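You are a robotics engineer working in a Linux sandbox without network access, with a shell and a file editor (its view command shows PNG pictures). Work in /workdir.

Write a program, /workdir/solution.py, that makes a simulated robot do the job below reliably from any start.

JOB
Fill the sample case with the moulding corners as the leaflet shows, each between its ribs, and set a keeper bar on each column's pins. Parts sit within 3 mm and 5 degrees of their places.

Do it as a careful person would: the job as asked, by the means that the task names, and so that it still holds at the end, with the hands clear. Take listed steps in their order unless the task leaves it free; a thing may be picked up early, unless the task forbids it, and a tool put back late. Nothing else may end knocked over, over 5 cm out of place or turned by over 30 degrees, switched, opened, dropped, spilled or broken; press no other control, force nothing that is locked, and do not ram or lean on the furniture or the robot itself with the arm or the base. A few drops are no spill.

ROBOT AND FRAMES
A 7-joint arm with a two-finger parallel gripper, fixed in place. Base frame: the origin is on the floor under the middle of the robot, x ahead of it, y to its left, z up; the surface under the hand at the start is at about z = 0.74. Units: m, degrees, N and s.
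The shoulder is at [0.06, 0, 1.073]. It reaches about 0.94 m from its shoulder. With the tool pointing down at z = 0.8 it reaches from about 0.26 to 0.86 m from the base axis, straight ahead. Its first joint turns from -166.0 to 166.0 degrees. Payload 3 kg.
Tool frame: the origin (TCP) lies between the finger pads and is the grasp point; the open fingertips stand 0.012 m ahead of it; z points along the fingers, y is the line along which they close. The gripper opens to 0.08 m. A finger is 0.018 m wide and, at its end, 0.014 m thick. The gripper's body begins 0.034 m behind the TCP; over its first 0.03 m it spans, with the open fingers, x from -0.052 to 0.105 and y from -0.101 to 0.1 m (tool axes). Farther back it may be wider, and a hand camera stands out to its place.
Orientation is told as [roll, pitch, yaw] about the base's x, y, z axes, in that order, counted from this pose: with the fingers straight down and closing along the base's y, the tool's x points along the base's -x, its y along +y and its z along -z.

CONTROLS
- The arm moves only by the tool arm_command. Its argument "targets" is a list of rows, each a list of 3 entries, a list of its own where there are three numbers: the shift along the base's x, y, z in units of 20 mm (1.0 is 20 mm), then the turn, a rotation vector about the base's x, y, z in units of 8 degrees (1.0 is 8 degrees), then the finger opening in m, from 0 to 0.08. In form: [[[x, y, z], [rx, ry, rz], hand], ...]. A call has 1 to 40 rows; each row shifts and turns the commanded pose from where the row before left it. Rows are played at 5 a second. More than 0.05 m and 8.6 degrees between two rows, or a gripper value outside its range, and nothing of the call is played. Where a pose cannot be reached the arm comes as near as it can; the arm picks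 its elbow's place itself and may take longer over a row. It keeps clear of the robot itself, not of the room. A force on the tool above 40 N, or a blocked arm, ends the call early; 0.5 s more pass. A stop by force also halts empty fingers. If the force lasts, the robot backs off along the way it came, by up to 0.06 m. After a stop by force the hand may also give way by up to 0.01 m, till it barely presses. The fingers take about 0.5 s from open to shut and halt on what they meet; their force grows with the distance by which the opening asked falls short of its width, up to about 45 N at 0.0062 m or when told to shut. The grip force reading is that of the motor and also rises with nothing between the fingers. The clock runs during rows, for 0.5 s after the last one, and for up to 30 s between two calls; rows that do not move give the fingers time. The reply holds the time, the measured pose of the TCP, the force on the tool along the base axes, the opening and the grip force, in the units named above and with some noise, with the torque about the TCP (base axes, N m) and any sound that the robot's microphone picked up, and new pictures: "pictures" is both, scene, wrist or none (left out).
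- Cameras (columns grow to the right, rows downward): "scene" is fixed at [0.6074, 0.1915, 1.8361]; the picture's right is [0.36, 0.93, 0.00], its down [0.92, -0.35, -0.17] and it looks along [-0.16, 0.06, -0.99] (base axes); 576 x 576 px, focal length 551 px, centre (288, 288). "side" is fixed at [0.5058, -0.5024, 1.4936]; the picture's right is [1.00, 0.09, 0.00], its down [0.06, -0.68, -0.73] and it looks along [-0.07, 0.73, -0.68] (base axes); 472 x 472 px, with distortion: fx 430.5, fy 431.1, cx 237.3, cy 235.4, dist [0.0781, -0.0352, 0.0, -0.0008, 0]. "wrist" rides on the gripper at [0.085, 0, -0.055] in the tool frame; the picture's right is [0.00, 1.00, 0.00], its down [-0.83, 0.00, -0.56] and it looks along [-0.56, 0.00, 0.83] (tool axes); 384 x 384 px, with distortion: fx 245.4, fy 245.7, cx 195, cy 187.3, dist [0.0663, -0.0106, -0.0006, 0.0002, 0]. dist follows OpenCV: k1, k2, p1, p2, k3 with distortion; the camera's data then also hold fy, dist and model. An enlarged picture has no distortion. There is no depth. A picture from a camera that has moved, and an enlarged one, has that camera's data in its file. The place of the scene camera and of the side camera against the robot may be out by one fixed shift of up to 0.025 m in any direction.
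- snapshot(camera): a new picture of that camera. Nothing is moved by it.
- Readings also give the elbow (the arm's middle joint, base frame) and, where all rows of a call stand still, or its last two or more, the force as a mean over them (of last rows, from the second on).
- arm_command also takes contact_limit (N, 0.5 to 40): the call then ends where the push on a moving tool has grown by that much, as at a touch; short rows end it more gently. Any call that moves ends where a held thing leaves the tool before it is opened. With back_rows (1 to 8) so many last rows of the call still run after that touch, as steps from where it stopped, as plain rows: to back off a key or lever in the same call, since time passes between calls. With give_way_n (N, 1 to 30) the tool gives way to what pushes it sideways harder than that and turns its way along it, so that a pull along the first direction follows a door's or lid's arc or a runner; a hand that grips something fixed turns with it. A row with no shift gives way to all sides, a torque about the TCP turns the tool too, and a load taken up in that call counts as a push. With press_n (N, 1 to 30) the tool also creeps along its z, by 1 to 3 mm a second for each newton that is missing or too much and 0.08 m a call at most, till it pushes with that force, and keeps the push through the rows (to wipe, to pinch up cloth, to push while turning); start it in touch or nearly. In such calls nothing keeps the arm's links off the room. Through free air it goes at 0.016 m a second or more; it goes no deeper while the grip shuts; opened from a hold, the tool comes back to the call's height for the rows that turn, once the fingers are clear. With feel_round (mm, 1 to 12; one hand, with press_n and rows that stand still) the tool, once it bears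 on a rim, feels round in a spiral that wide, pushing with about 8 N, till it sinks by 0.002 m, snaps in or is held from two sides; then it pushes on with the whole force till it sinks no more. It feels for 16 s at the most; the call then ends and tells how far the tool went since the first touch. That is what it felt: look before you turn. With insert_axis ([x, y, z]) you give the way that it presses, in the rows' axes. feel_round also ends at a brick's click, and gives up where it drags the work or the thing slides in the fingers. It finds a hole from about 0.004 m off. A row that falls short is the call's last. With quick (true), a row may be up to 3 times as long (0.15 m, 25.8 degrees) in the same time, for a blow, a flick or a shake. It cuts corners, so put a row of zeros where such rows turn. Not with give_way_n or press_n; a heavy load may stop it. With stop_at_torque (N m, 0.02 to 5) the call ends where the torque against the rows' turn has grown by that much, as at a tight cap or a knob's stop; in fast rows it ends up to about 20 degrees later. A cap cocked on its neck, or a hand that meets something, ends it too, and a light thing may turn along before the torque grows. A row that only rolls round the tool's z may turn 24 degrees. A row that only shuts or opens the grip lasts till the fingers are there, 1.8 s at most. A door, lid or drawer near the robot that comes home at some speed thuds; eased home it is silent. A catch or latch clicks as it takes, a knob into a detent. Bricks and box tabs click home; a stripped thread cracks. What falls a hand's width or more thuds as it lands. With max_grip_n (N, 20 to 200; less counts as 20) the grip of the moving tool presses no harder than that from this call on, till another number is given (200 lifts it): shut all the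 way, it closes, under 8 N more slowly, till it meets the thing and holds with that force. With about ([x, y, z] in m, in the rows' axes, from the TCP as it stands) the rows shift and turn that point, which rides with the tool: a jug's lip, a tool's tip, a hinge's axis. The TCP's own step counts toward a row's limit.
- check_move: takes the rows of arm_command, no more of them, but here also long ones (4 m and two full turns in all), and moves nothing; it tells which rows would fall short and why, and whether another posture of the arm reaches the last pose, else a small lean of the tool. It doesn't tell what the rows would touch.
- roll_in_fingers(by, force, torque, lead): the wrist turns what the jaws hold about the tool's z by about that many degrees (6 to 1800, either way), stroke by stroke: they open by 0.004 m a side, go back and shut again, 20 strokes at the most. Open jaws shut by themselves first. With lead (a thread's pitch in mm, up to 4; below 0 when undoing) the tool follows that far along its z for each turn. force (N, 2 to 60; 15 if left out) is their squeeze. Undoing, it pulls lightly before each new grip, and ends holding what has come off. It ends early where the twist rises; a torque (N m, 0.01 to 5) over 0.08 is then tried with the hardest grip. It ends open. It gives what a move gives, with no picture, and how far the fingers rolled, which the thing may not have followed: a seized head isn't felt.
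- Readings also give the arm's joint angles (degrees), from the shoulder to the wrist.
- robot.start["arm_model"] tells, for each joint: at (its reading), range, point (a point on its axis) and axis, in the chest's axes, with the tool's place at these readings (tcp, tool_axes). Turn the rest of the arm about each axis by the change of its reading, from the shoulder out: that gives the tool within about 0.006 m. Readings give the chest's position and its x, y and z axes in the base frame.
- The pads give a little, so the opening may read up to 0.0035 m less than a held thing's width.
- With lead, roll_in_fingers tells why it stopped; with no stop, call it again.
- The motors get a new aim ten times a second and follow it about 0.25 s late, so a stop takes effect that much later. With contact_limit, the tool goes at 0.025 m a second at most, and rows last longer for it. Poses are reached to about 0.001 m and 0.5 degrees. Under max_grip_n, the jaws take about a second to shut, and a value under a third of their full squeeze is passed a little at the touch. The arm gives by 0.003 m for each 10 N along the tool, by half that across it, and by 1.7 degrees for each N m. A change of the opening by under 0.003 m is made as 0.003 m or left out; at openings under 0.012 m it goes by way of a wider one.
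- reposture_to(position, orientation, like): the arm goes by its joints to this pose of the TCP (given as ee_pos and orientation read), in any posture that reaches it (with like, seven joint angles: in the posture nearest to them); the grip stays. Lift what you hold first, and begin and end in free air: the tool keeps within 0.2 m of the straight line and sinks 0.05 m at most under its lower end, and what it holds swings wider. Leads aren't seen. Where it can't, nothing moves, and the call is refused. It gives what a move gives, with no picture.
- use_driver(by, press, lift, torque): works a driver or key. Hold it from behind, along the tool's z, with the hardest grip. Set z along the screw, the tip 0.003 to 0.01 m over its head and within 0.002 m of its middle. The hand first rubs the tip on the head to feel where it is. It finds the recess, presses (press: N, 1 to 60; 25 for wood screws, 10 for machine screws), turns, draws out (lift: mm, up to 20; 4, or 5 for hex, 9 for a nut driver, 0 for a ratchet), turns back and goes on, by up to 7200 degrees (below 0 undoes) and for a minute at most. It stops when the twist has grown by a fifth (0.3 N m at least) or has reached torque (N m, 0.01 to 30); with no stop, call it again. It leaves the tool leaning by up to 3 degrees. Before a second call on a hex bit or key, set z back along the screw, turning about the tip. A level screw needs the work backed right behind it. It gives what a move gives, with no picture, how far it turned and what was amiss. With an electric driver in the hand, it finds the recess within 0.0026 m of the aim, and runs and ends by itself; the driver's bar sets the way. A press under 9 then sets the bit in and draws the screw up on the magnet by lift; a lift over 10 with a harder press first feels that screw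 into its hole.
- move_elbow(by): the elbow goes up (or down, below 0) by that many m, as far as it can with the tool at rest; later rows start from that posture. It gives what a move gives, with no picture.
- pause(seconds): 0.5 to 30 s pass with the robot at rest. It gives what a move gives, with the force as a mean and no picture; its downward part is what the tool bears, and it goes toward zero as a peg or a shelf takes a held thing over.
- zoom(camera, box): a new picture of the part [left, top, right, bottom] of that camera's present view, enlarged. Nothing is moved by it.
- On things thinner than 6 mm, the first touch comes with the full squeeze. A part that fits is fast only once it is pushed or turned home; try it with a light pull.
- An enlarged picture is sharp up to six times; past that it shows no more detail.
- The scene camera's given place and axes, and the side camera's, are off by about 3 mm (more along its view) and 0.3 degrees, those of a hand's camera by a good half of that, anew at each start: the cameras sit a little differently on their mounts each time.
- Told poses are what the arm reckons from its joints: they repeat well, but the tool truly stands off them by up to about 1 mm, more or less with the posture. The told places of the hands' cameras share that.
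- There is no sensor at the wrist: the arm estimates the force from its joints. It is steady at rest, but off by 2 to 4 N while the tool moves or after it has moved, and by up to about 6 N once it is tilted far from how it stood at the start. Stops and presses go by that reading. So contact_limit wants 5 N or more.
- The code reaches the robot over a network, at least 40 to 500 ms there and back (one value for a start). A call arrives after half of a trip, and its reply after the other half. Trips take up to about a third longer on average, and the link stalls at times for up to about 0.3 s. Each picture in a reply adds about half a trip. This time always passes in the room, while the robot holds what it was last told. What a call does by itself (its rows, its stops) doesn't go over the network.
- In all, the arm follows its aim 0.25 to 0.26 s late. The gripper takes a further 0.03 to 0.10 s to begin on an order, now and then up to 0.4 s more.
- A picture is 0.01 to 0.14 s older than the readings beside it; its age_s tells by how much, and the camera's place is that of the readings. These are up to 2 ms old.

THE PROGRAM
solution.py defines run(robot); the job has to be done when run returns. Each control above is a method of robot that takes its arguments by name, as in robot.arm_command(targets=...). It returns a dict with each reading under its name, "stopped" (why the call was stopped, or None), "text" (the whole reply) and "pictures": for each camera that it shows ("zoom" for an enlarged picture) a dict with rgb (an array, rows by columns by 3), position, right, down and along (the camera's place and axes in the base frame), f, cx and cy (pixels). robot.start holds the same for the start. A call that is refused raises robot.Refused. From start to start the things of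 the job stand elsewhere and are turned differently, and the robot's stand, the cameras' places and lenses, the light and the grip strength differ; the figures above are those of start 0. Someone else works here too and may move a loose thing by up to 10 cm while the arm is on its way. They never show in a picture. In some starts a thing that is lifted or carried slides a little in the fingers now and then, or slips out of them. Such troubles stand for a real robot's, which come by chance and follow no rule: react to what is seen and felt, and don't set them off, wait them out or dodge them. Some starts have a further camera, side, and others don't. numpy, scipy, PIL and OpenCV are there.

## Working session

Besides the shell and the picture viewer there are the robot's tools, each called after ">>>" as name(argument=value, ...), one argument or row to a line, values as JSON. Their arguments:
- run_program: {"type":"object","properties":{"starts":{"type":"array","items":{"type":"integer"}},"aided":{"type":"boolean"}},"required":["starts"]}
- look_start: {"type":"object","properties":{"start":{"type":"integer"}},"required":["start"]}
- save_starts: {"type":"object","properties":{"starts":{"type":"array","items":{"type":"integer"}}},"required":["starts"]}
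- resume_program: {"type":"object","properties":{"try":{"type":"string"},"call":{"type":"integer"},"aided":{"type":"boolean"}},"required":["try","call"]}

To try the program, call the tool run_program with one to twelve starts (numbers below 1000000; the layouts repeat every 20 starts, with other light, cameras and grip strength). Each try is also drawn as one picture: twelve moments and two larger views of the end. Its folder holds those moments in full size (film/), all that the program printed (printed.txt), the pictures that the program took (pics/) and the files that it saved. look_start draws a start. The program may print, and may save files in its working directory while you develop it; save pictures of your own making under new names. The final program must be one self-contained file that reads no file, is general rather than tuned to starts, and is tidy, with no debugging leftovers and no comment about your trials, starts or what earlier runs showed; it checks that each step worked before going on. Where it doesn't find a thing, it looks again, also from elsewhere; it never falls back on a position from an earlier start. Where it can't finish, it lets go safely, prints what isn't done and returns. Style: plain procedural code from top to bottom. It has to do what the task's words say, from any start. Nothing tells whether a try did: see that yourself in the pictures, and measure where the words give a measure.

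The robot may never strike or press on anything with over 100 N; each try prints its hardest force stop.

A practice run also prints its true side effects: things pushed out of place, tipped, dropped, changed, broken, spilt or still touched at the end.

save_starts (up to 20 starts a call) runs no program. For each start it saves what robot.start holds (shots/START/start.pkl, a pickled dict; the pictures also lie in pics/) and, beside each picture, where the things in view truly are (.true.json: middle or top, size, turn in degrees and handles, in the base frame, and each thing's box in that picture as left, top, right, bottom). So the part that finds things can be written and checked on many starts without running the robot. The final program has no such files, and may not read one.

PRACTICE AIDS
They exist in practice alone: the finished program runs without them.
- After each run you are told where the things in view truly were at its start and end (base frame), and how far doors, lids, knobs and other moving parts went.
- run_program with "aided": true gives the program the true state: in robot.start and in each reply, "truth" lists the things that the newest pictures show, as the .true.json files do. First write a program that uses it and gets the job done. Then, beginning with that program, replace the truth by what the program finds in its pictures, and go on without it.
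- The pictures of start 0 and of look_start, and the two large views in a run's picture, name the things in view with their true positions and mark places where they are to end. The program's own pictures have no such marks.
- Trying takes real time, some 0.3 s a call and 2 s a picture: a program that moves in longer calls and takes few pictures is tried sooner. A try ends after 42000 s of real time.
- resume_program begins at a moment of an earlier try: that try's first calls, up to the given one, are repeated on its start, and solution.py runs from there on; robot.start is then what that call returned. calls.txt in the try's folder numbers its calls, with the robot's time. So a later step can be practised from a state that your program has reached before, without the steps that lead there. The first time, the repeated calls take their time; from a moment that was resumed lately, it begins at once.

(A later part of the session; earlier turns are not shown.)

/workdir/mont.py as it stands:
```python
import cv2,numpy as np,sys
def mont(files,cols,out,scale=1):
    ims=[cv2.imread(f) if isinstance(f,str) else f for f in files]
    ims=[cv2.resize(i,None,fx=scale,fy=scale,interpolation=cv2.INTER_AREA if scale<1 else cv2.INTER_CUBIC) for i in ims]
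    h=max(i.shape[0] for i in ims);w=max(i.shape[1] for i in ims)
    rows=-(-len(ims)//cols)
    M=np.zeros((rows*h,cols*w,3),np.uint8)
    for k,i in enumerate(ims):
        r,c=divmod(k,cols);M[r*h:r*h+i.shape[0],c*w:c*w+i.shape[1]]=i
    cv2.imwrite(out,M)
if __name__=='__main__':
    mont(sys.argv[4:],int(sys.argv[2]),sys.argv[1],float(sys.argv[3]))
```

View /workdir/v/m0.png

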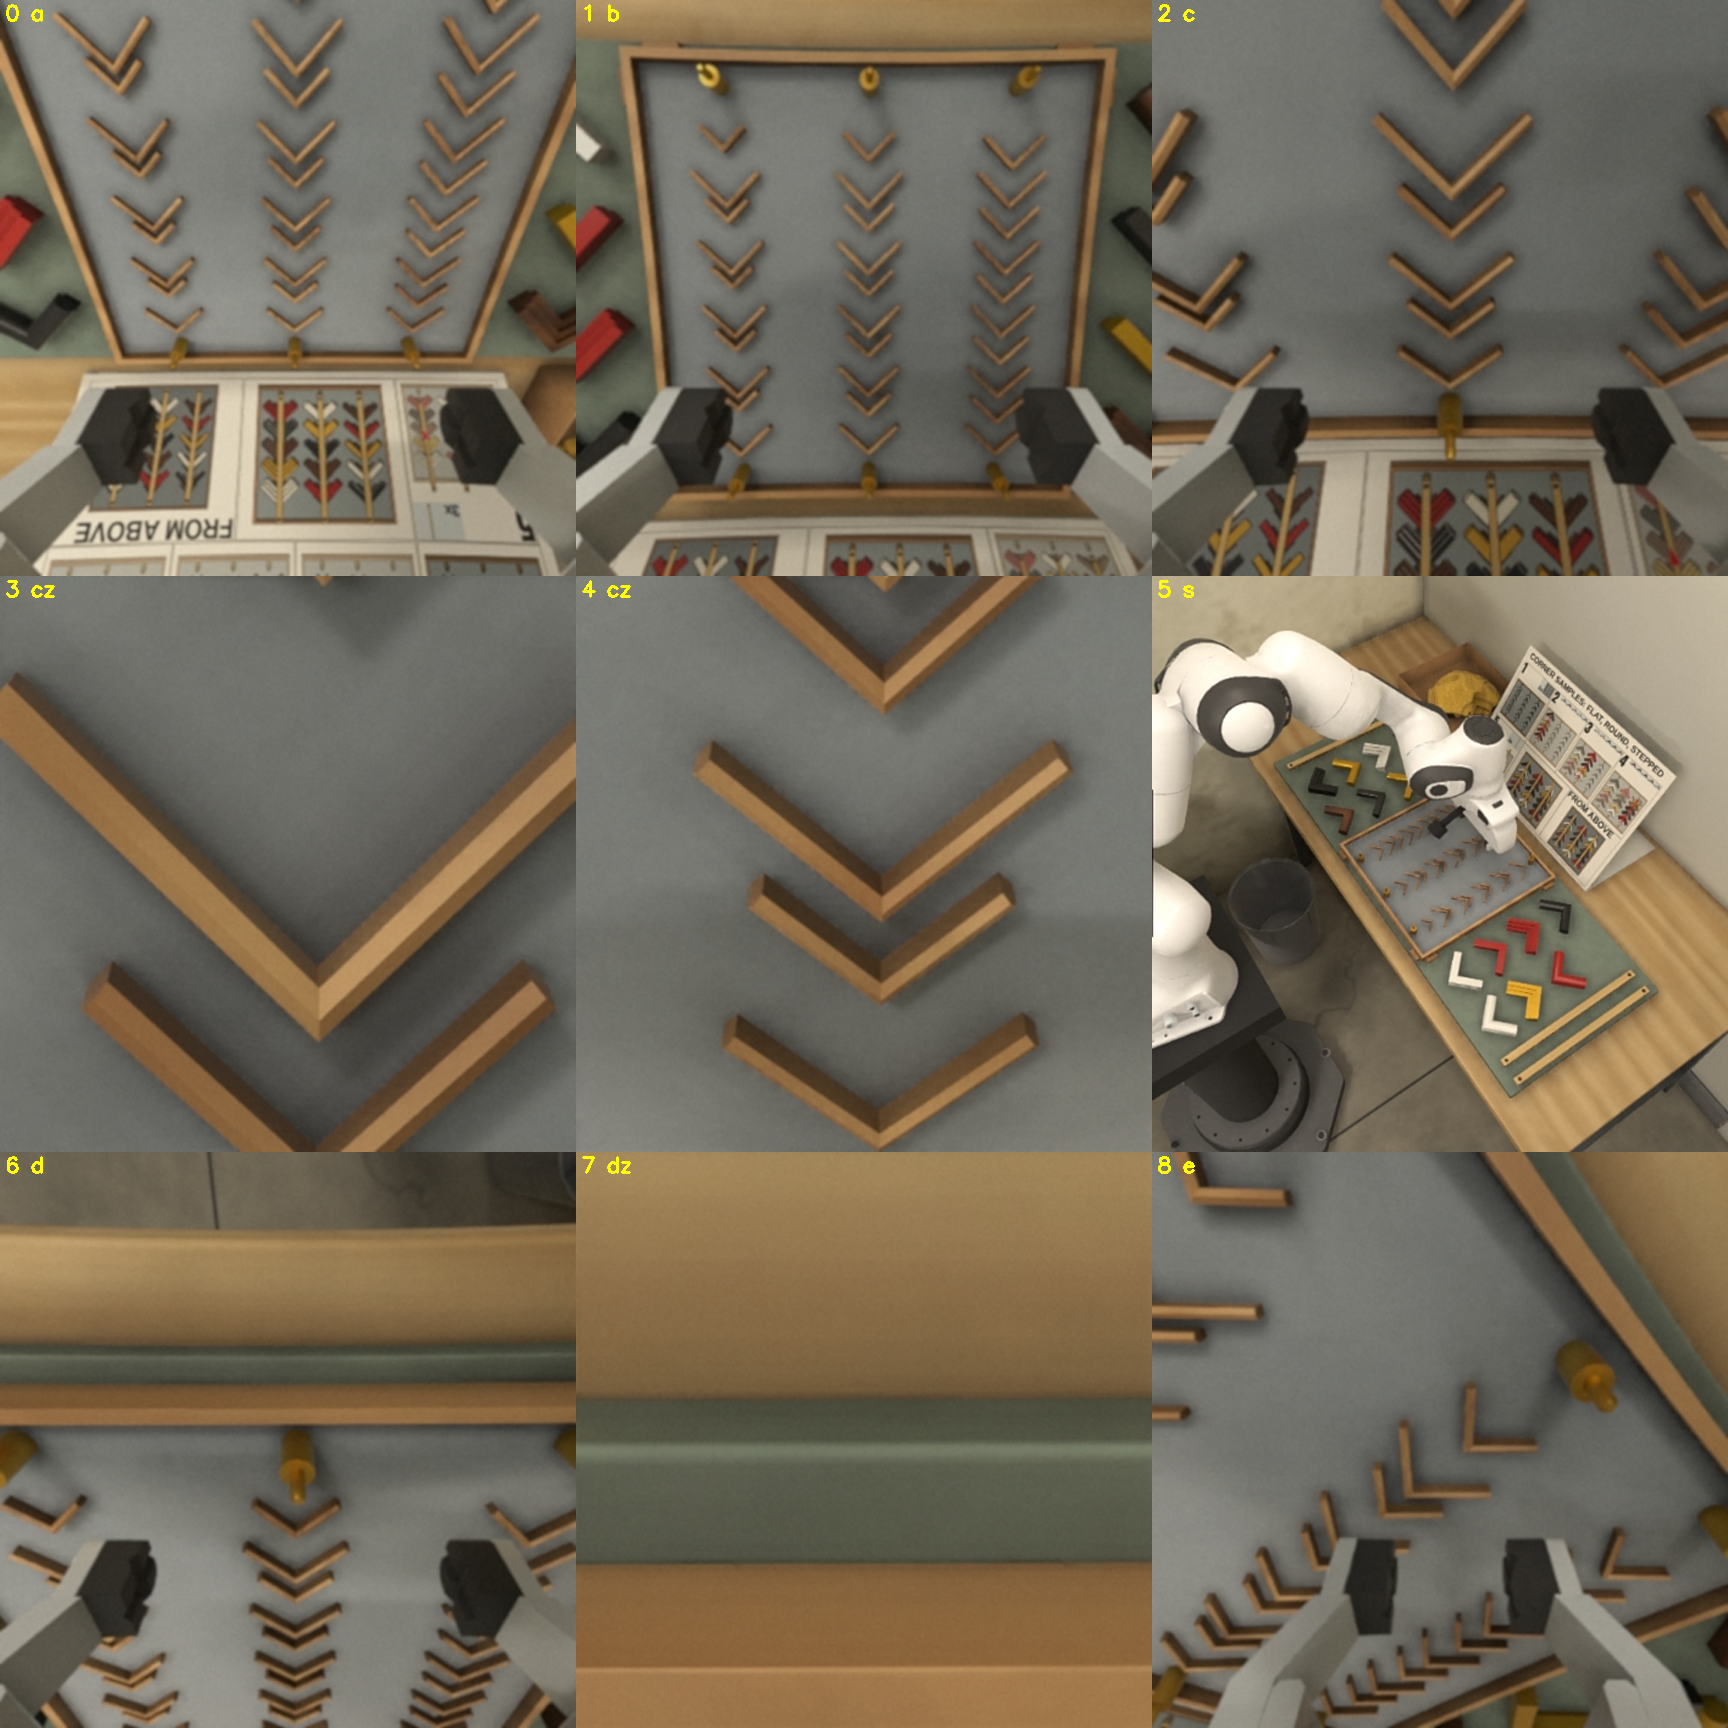

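View /workdir/v/m1.png

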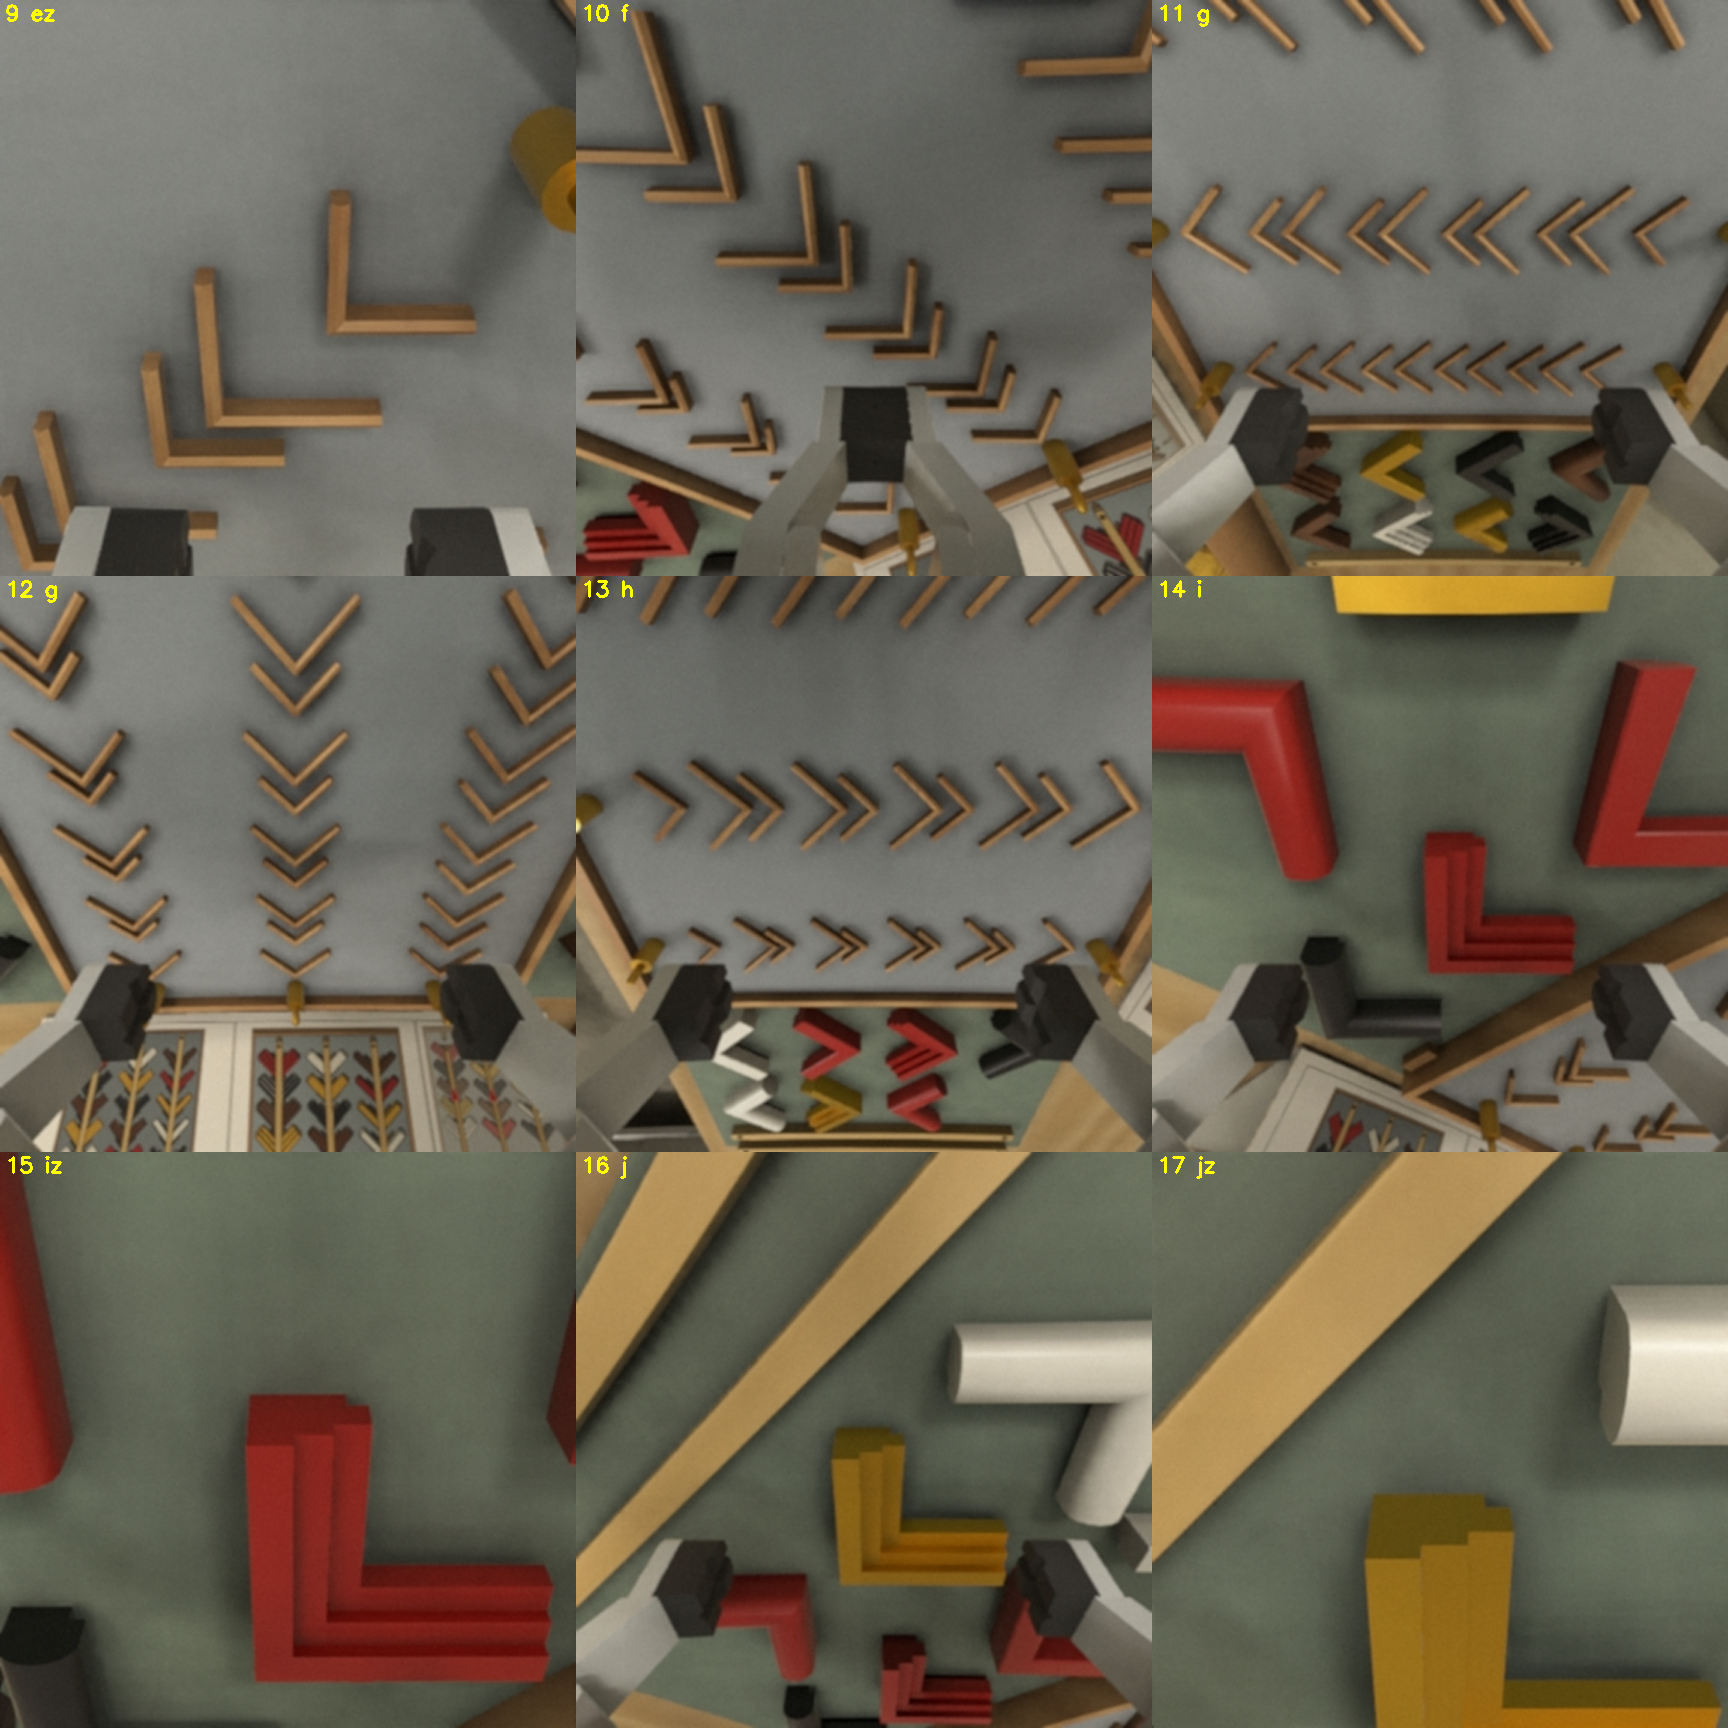

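View /workdir/v/m2.png

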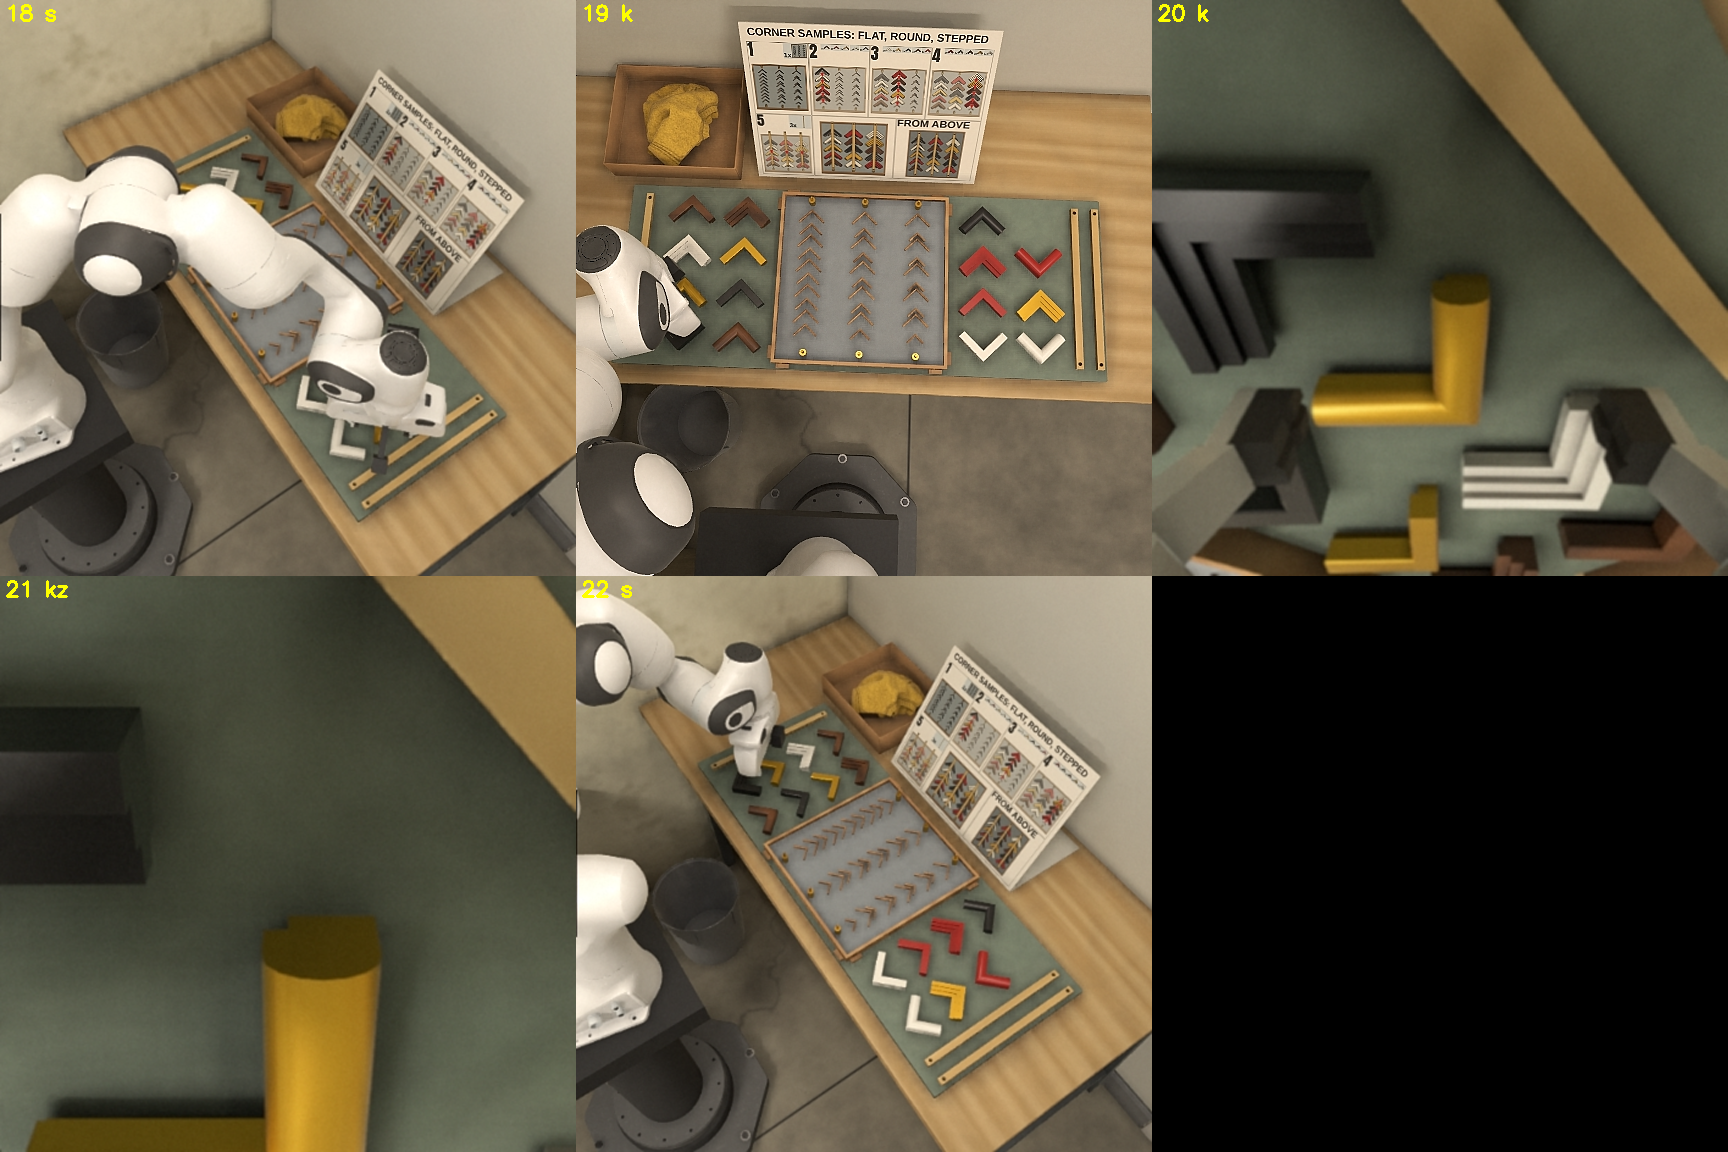

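```bash
cd /workdir; cat > t.py <<'E'
import json,glob,pickle,numpy as np
ref=None
for s in [18]+list(range(20)):
    T=json.load(open(f'shots/{s}/pics/000_scene.true.json'))['things']
    bars=[t for t in T if 'bar' in t['name']]
    a=np.radians(bars[0]['yaw']+90);R=np.array([[np.cos(a),-np.sin(a)],[np.sin(a),np.cos(a)]])
    o=np.array(bars[0]['centre'][:2])-R@[0,0.412]
    D={t['name']:(R.T@(np.array(t['centre'][:2])-o),(t['yaw']-np.degrees(a))%360,t['centre'][2]) for t in T}
    if ref is None: ref=D
    print(s,o.round(3),np.degrees(a),[t['name'].split()[1][:2] for t in T],[(k,v[0].round(3),v[1]) for k,v in D.items() if k not in ref or np.linalg.norm(v[0]-ref[k][0])>0.002 or abs(v[1]-ref[k][1])>1 or v[2]!=ref[k][2]])
E
python t.py
cat > geo.py <<'E'
import numpy as np,cv2,json
def load(f):
    p={k:(np.array(v) if isinstance(v,list) else v) for k,v in json.load(open(f[:-4]+'.json')).items()}
    p['rgb']=cv2.imread(f)[:,:,::-1].copy();return p
def project(p,X):
    d=np.asarray(X)-p['position'];z=d@p['along'];x=d@p['right']/z;y=d@p['down']/z
    if 'dist' in p:
        k1,k2,p1,p2,k3=p['dist'];r=np.minimum(x*x+y*y,2);g=1+r*(k1+r*(k2+r*k3))
        x,y=x*g+2*p1*x*y+p2*(r+2*x*x),y*g+p1*(r+2*y*y)+2*p2*x*y
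    return np.stack([p['cx']+p['f']*x-0.5,p['cy']+p.get('fy',p['f'])*y-0.5],-1)
def ray(p,uv):
    K=np.array([[p['f'],0,p['cx']-.5],[0,p.get('fy',p['f']),p['cy']-.5],[0,0,1]])
    x,y=cv2.undistortPoints(np.array([[uv]],float),K,np.array(p.get('dist',np.zeros(5)),float))[0,0]
    return p['along']+x*p['right']+y*p['down']
def onz(p,uv,z):
    d=ray(p,uv);return p['position']+d*(z-p['position'][2])/d[2]
def tri(obs):
    A=np.zeros((3,3));b=np.zeros(3)
    for p,uv in obs:
        d=ray(p,uv);d/=np.linalg.norm(d);M=np.eye(3)-np.outer(d,d);A+=M;b+=M@p['position']
    return np.linalg.solve(A,b)
def rect(p,x0,x1,y0,y1,z,res):
    xs=np.arange(x1,x0,-res);ys=np.arange(y1,y0,-res)
    X,Y=np.meshgrid(xs,ys,indexing='ij');uv=project(p,np.stack([X,Y,X*0+z],-1)).astype(np.float32)
    return cv2.remap(p['rgb'],uv[...,0],uv[...,1],cv2.INTER_CUBIC)[:,:,::-1].copy()
E
cat > t.py <<'E'
from geo import *
p=load('runs/002_start18/pics/007_zoom.png')
im=rect(p,0.40,0.78,-0.24,0.14,0.760,0.00025)
for k in range(0,im.shape[0],40):
    for j in range(0,im.shape[0],40): cv2.circle(im,(k,j),1,(255,255,0),-1)
    if k%80==0: cv2.putText(im,f'{780-k//4}',(0,k+4),0,0.45,(0,255,255));cv2.putText(im,f'{140-k//4}',(k-10,14),0,0.45,(0,255,255))
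cv2.imwrite('v/a.png',im)
E
python t.py
```

```text
18 [ 0.587 -0.05 ] 0.0 ['bl', 'wh', 'go', 're', 'br', 'ba', 're', 'br', 'bl', 'go', 'wh', 'ba', 'wh', 'go', 'br', 'bl'] []
0 [0.415 0.274] 45.0 ['bl', 'wh', 'go', 're', 'br', 'ba', 're', 'br', 'bl', 'go', 'wh', 'ba', 'wh', 'go', 'br', 'bl'] []
1 [0.379 0.309] 45.0 ['bl', 'wh', 'go', 're', 'br', 'ba', 're', 'br', 'bl', 'go', 'wh', 'ba', 'wh', 'go', 'br', 'bl'] []
2 [0.344 0.345] 45.0 ['bl', 'wh', 'go', 're', 'br', 'ba', 're', 'br', 'bl', 'go', 'wh', 'ba', 'wh', 'go', 'br', 'bl'] []
3 [0.379 0.309] 45.0 ['bl', 'wh', 'go', 're', 'br', 'ba', 're', 'br', 'bl', 'go', 'wh', 'ba', 'wh', 'go', 'br', 'bl'] []
4 [0.415 0.486] 45.0 ['bl', 'wh', 'go', 're', 'br', 'ba', 're', 'br', 'bl', 'go', 'wh', 'ba', 'wh', 'go', 'br', 'bl'] []
5 [0.379 0.309] 45.0 ['bl', 'wh', 'go', 're', 'br', 'ba', 're', 'br', 'bl', 'go', 'wh', 'ba', 'wh', 'go', 'br', 'bl'] []
6 [0.415 0.274] 45.0 ['bl', 'wh', 'go', 're', 'br', 'ba', 're', 'br', 'bl', 'go', 'wh', 'ba', 'wh', 'go', 'br', 'bl'] []
7 [0.415 0.345] 45.0 ['bl', 'wh', 'go', 're', 'br', 'ba', 're', 'br', 'bl', 'go', 'wh', 'ba', 'wh', 'go', 'br', 'bl'] []
8 [0.379 0.451] 45.0 ['bl', 'wh', 'go', 're', 'br', 'ba', 're', 'br', 'bl', 'go', 'wh', 'ba', 'wh', 'go', 'br', 'bl'] [('round black corner sample', array([ 0.134, -0.248]), np.float64(160.0))]
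9 [0.415 0.486] 45.0 ['bl', 'wh', 'go', 're', 'br', 'ba', 're', 'br', 'bl', 'go', 'wh', 'ba', 'wh', 'go', 'br', 'bl'] []
10 [0.379 0.38 ] 45.0 ['bl', 'wh', 'go', 're', 'br', 'ba', 're', 'br', 'bl', 'go', 'wh', 'ba', 'wh', 'go', 'br', 'bl'] []
11 [0.415 0.345] 45.0 ['bl', 'wh', 'go', 're', 'br', 'ba', 're', 'br', 'bl', 'go', 'wh', 'ba', 'wh', 'go', 'br', 'bl'] [('flat white corner sample', array([-0.133, -0.219]), np.float64(190.0))]
12 [0.415 0.274] 45.0 ['bl', 'wh', 'go', 're', 'br', 'ba', 're', 'br', 'bl', 'go', 'wh', 'ba', 'wh', 'go', 'br', 'bl'] [('round black corner sample', array([ 0.133, -0.256]), np.float64(259.0))]
13 [0.437 0.   ] 0.0 ['bl', 'wh', 'go', 're', 'br', 'ba', 're', 'br', 'bl', 'go', 'wh', 'ba', 'wh', 'go', 'br', 'bl'] []
14 [ 0.637 -0.05 ] 0.0 ['bl', 'wh', 'go', 're', 'br', 'ba', 're', 'br', 'bl', 'go', 'wh', 'ba', 'wh', 'go', 'br', 'bl'] [('flat white corner sample', array([-0.128, -0.218]), np.float64(164.0)), ('round red corner sample', array([ 0.052, -0.326]), np.float64(3.0))]
15 [0.379 0.38 ] 45.0 ['bl', 'wh', 'go', 're', 'br', 'ba', 're', 'br', 'bl', 'go', 'wh', 'ba', 'wh', 'go', 'br', 'bl'] []
16 [ 0.587 -0.05 ] 0.0 ['bl', 'wh', 'go', 're', 'br', 'ba', 're', 'br', 'bl', 'go', 'wh', 'ba', 'wh', 'go', 'br', 'bl'] []
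17 [ 0.637 -0.05 ] 0.0 ['bl', 'wh', 'go', 're', 'br', 'ba', 're', 'br', 'bl', 'go', 'wh', 'ba', 'wh', 'go', 'br', 'bl'] []
18 [ 0.587 -0.05 ] 0.0 ['bl', 'wh', 'go', 're', 'br', 'ba', 're', 'br', 'bl', 'go', 'wh', 'ba', 'wh', 'go', 'br', 'bl'] []
19 [ 0.637 -0.05 ] 0.0 ['bl', 'wh', 'go', 're', 'br', 'ba', 're', 'br', 'bl', 'go', 'wh', 'ba', 'wh', 'go', 'br', 'bl'] []
```

View /workdir/v/a.png

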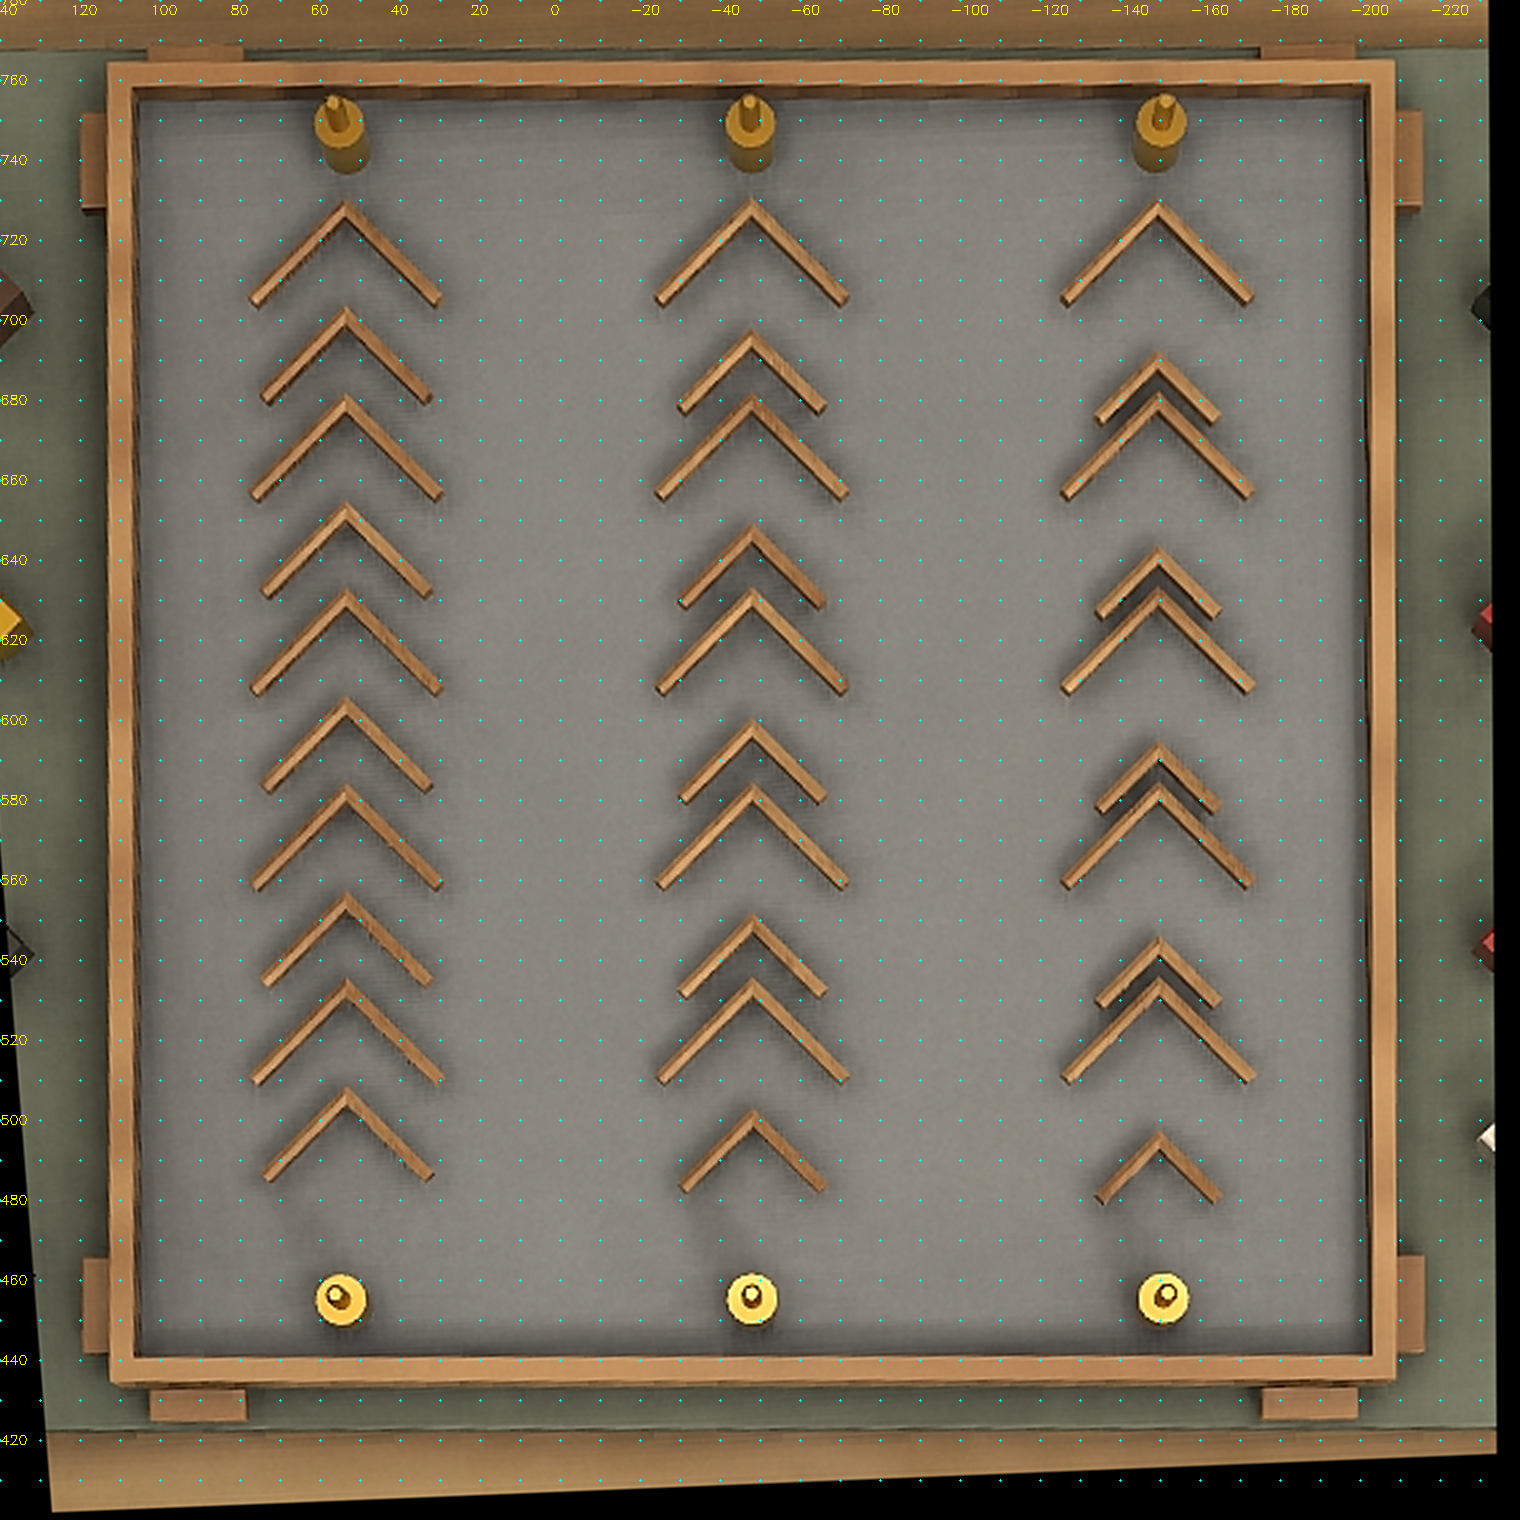

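```bash
cd /workdir; cat > lib0.py <<'E'
import numpy as np,cv2
from scipy.spatial.transform import Rotation as Rot
from geo import project
def pose(p=(0,0,0),yaw=0.,R=None):
    T=np.eye(4);T[:3,:3]=Rot.from_euler('z',yaw,degrees=True).as_matrix() if R is None else R;T[:3,3]=p;return T
def ap(T,X): return np.asarray(X)@T[:3,:3].T+T[:3,3]
def delta(v): return pose(v[:3],R=Rot.from_rotvec(v[3:]).as_matrix())
def cam_T(p):
    R=np.stack([p['right'],p['down'],p['along']],1);U,_,V=np.linalg.svd(R);return pose(p['position'],R=U@V)
def with_T(p,T):
    return dict(p,position=T[:3,3],right=T[:3,0],down=T[:3,1],along=T[:3,2])
def skin(rings):
    r=np.asarray(rings,float);a,b=r[:-1],r[1:];a2,b2=np.roll(a,-1,1),np.roll(b,-1,1)
    t=np.concatenate([np.stack([a,a2,b2],2),np.stack([a,b2,b],2)]).reshape(-1,3,3)
    t=t[np.linalg.norm(np.cross(t[:,1]-t[:,0],t[:,2]-t[:,0]),axis=1)>1e-12]
    return t if np.linalg.det(t).sum()>0 else t[:,::-1]
def mitre(prof,L,core):
    n=len(prof)
    return skin([[(L,core[0],core[1])]*n,[(L,v,z) for v,z in prof],[(v,v,z) for v,z in prof],[(v,L,z) for v,z in prof],[(core[0],L,core[1])]*n])
def lathe(prof,n=24):
    a=np.arange(n)*2*np.pi/n
    return skin([np.stack([r*np.cos(a),r*np.sin(a),z+0*a],1) for r,z in prof])
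def frame(prof):
    return skin([[(x,y,z),(-x,y,z),(-x,-y,z),(x,-y,z)] for x,y,z in prof])
def topo(tris,step):
    n=np.cross(tris[:,1]-tris[:,0],tris[:,2]-tris[:,0]);n/=np.linalg.norm(n,axis=1)[:,None]
    seen={};out=[]
    for i,t in enumerate(tris):
        for k in range(3):
            a,b=tuple(t[k].round(7)),tuple(t[(k+1)%3].round(7))
            if (b,a) in seen:
                j=seen[b,a]
                if n[i]@n[j]<0.9995:
                    m=max(1,round(np.linalg.norm(np.subtract(a,b))/step))
                    out+=[(i,k,j,(q+.5)/m) for q in range(m)]
            else: seen[a,b]=i
    o=np.array(out);return o[:,0].astype(int),o[:,1].astype(int),o[:,2].astype(int),o[:,3]
def solid(tris,tp):
    i,k,j,s=tp
    n=np.cross(tris[:,1]-tris[:,0],tris[:,2]-tris[:,0]);n/=np.linalg.norm(n,axis=1)[:,None]
    a,b=tris[i,k],tris[i,(k+1)%3];t=b-a
    return dict(tris=tris,pts=a+t*s[:,None],tan=t/np.linalg.norm(t,axis=1)[:,None],n1=n[i],n2=n[j])
def hidden(P,tris,eye):
    V=tris-eye;V=V[np.linalg.det(V)<-1e-13]
    lam=(P-eye).astype(np.float32)@np.linalg.inv(V).astype(np.float32)
    return ((lam.min(2)>=0)&(lam.sum(2)>1+0.0004/np.linalg.norm(P-eye,axis=1))).any(0)
def visible(S,T,p,occ=None):
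    eye=ap(np.linalg.inv(T),p['position']);v=eye-S['pts']
    f1=(v*S['n1']).sum(1)>0;f2=(v*S['n2']).sum(1)>0
    ok=(f1^f2)|(f1&f2&((S['n1']*S['n2']).sum(1)<0.8))
    W=ap(T,S['pts']);uv=project(p,W);h,w=p['rgb'].shape[:2]
    ok&=(uv.min(1)>3)&(uv.max(1)<w-4)&((W-p['position'])@p['along']>0.02)
    idx=np.nonzero(ok)[0]
    if len(idx)==0: return idx,idx>0
    tr=ap(T,S['tris'])
    if occ is not None: tr=np.concatenate([tr,occ])
    idx=idx[~hidden(W[idx],tr,p['position'])]
    return idx,(f1^f2)[idx]
def fingers(w):
    out=[]
    for s in(1,-1):
        ring=lambda x,y0,y1,z:[(x,s*(w/2+y0),z),(-x,s*(w/2+y0),z),(-x,s*(w/2+y1),z),(x,s*(w/2+y1),z)]
        out.append(skin([ring(0,.007,.007,.014),ring(.011,-.002,.016,.014),ring(.014,-.002,.032,-.045),ring(0,.007,.007,-.045)]))
    return np.concatenate(out)
def tool(l): return pose(l['ee'],R=Rot.from_euler('xyz',l['ori'],degrees=True).as_matrix()@np.diag([-1.,1,-1]))
MIX=np.array([[.33,.34,.33],[1,-1,0],[.5,.5,-1]],np.float32)
def grads(p):
    if 'gx' not in p:
        f=cv2.GaussianBlur(p['rgb'].astype(np.float32)@MIX.T,(0,0),0.7)
        p['gx']=cv2.Sobel(f,-1,1,0)/8;p['gy']=cv2.Sobel(f,-1,0,1)/8
def search(p,W,Tn,reach):
    grads(p)
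    uv=project(p,W);t=project(p,W+1e-4*Tn)-uv;t/=np.linalg.norm(t,axis=1)[:,None];n=np.stack([-t[:,1],t[:,0]],1)
    s=np.arange(-reach-1,reach+1.01,0.5)
    g=0
    for o in(-1.5,0,1.5):
        q=(uv[:,None]+s[None,:,None]*n[:,None]+o*t[:,None]).astype(np.float32)
        g=g+cv2.remap(p['gx'],q,None,cv2.INTER_CUBIC)*n[:,0,None,None]+cv2.remap(p['gy'],q,None,cv2.INTER_CUBIC)*n[:,1,None,None]
    m=np.linalg.norm(g,axis=2)/3
    c=m[:,1:-1];pk=(c>=m[:,:-2])&(c>m[:,2:])&(c>1.0)
    sc=pk*np.sqrt(c)*np.exp(-(s[1:-1]/reach)**2)
    k=sc.argmax(1);r=np.arange(len(k));a,b,d=m[r,k],m[r,k+1],m[r,k+2]
    off=s[k+1]+0.25*np.clip((a-d)/np.minimum(a-2*b+d,-1e-6),-1,1)
    return uv+off[:,None]*n,n,np.where(sc.max(1)>0,np.minimum(b/5,1),0)
def overlay(p,uvs,scale=3,cols=((0,255,0),(255,0,255),(255,255,0))):
    im=cv2.resize(p['rgb'][:,:,::-1],None,fx=scale,fy=scale,interpolation=cv2.INTER_CUBIC)
    for k,uv in enumerate(uvs):
        for u in uv: cv2.circle(im,tuple(np.round((u+.5)*scale-.5).astype(int).tolist()),1,cols[k%len(cols)],-1)
    return im
E
cat > fitcase.py <<'E'
from lib0 import *
import pickle,geo
from scipy.optimize import least_squares
from mont import mont
G0=dict(cp=100,rp=48,x0=123,t=3,h1=3.5,h2=5,Lo=30,g0=19,g1=23,g2=27,Li0=45,Li1=45,Li2=45,px=142,pr=6.2,ph=20,nr=2.5,nh=32,tr=1.4,th=35,wx=161,wy=157,wt=6,wh=12)
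def case(G):
    g={k:v/1000 for k,v in G.items()};T=[]
    rib=lambda c,L:mitre([(c-g['t']/2,0),(c+g['t']/2,0),(c+g['t']/2,g['h1']),(c,g['h2']),(c-g['t']/2,g['h1'])],L,(c,.002))
    for c in range(3):
        y=(1-c)*g['cp']
        for r in range(5):
            P=pose((g['x0']-r*g['rp'],y,0),135)
            T+=[ap(P,rib(-.0025,g['Lo'])),ap(P,rib(-.0025+g[f'g{c}'],g[f'Li{c}']))]
        for s in(1,-1):
            T.append(lathe([(0,0),(g['pr'],0),(g['pr'],g['ph']),(g['nr'],g['ph']),(g['nr'],g['nh']),(g['tr'],g['th']),(0,g['th'])],16)+(s*g['px'],y,0))
    x,y,t,h=g['wx'],g['wy'],g['wt'],g['wh']
    T.append(frame([(0,0,-.006),(x,y,-.006),(x,y,h),(x-t,y-t,h),(x-t,y-t,0),(0,0,0)]))
    return np.concatenate(T)
if __name__=='__main__':
    L=pickle.load(open('runs/004_start18/log.pkl','rb'))
    use=[L[i] for i in(0,1,2,3,4,6,7,8,9,10,11,12,13)]
    from geo import tri
    print(tri([(L[1]['pic'],((869-576)/1.5,162/1.5)),(L[8]['pic'],((1467-1152)/1.5,(1449-1152)/1.5)),(L[11]['pic'],((1636-1152)/1.5,236/1.5))]))
    keys=list(G0);tp=topo(case(G0),0.002)
    x=np.array([G0[k] for k in keys]+[0]*4+[0]*6+[0]*6*len(use),float);n=len(keys)
    def un(x):
        S=solid(case(dict(zip(keys,x))),tp);T=pose(np.array([.587,-.05,.759])+x[n:n+3]/1000,x[n+3]/10)
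        ps=[with_T(l['pic'],cam_T(l['pic'])@delta(x[n+4:n+10]/1000)@delta(x[n+10+6*i:n+16+6*i]/1000)) for i,l in enumerate(use)]
        return S,T,ps
    for l in use: grads(l['pic'])
    x0=x.copy()
    for it,reach in enumerate((10,8,6,4,3,3,2,2,2)):
        S,T,ps=un(x);obs=[]
        for l,p in zip(use,ps):
            idx,sil=visible(S,T,p,ap(tool(l),fingers(l['w'])))
            z=p['f']/245
            if z<1.5: idx=idx[sil|(S['pts'][idx,2]>.007)]
            obs.append((idx,*search(p,ap(T,S['pts'][idx]),S['tan'][idx]@T[:3,:3].T,reach*z**.7),z))
        def res(x):
            S,T,ps=un(x)
            return np.concatenate([((project(p,ap(T,S['pts'][i]))-uv)*nn).sum(1)/z**.5 for p,(i,uv,nn,w,z) in zip(ps,obs)])
        w0=np.concatenate([o[3] for o in obs])
        r=res(x);J=np.stack([(res(x+0.01*e)-r)/0.01 for e in np.eye(len(x))],1)
        pr=np.array([300 if it<3 else .3]*n+[.01]*4+[1]*3+[.3]*3+([300]*3+[30]*3)*len(use))
        d=0*x
        for k in range(8):
            w=w0/(1+((r+J@d)/(reach/4))**2)
            d=-np.linalg.solve(J.T@(J*w[:,None])+np.diag(pr),J.T@(w*r)+pr*(x-x0))
        x=x+d
        print(reach,np.median(abs(r)).round(3),x[n:n+10].round(2))
    print(dict(zip(keys,x.round(2).tolist())));print(x[n+10:].reshape(-1,6).round(2))
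    S,T,ps=un(x)
    ims=[]
    for l,p in zip(use,ps):
        idx,sil=visible(S,T,p,ap(tool(l),fingers(l['w'])));uv=project(p,ap(T,S['pts'][idx]));ims.append(overlay(p,[uv[sil],uv[~sil]],2))
    mont([ims[i] for i in(3,5,7,8)],2,'v/a.png')
E
time python fitcase.py
```

```text
[ 0.49027997 -0.04827325  0.76529303]
10 1.641 [-1.    0.19 -0.09 -1.03 -0.5  -1.36  1.66 -3.23 -1.5   2.73]
8 0.911 [-1.    0.3   0.05 -0.87 -0.83 -1.19  1.91 -2.68 -0.67  3.2 ]
6 0.764 [-0.87  0.38  0.02 -0.23 -1.17 -1.15  1.87 -2.99  0.59  2.21]
4 0.693 [-0.14  0.4   2.07 -0.35 -1.47 -0.11  0.65 -1.84  1.36  2.51]
3 0.474 [-0.1   0.38  2.43  0.09 -1.7  -0.27  0.53 -2.92  2.19  1.71]
3 0.289 [-0.07  0.39  2.63  0.24 -1.76 -0.09  0.4  -2.5   2.44  1.35]
2 0.253 [-0.05  0.38  2.76  0.25 -1.78  0.04  0.34 -2.21  2.51  1.34]
2 0.235 [-0.05  0.38  2.77  0.26 -1.79  0.04  0.35 -2.2   2.51  1.34]
2 0.23 [-0.03  0.37  2.84  0.26 -1.8   0.08  0.31 -2.18  2.54  1.33]
{'cp': 99.9, 'rp': 47.91, 'x0': 123.59, 't': 3.22, 'h1': 4.58, 'h2': -2.16, 'Lo': 29.7, 'g0': 18.73, 'g1': 22.75, 'g2': 26.71, 'Li0': 44.52, 'Li1': 44.71, 'Li2': 44.65, 'px': 142.79, 'pr': 5.78, 'ph': 17.48, 'nr': 2.34, 'nh': 28.86, 'tr': 0.02, 'th': 32.53, 'wx': 161.8, 'wy': 157.9, 'wt': 6.29, 'wh': 7.52}
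[[ 0.08 -0.11  0.08  0.32  0.16  0.05]
 [ 0.01  0.03 -0.07 -0.13 -0.02  0.01]
 [ 0.01  0.13 -0.14 -0.26  0.02 -0.02]
 [-0.03  0.02  0.   -0.03 -0.04 -0.02]
 [-0.04  0.11 -0.03 -0.21 -0.06  0.  ]
 [-0.02 -0.04  0.02  0.06 -0.01  0.04]
 [-0.   -0.07 -0.    0.08 -0.   -0.  ]
 [-0.02 -0.01  0.03 -0.05 -0.07 -0.  ]
 [ 0.   -0.01  0.    0.01 -0.   -0.  ]
 [ 0.01  0.12 -0.09 -0.24  0.08  0.03]
 [ 0.04 -0.06  0.05  0.2   0.14 -0.03]
 [ 0.01 -0.01  0.06  0.   -0.01 -0.03]
 [-0.06 -0.11  0.1   0.23 -0.16 -0.02]]
real	0m33.793s
user	0m34.463s
sys	0m1.051s
```

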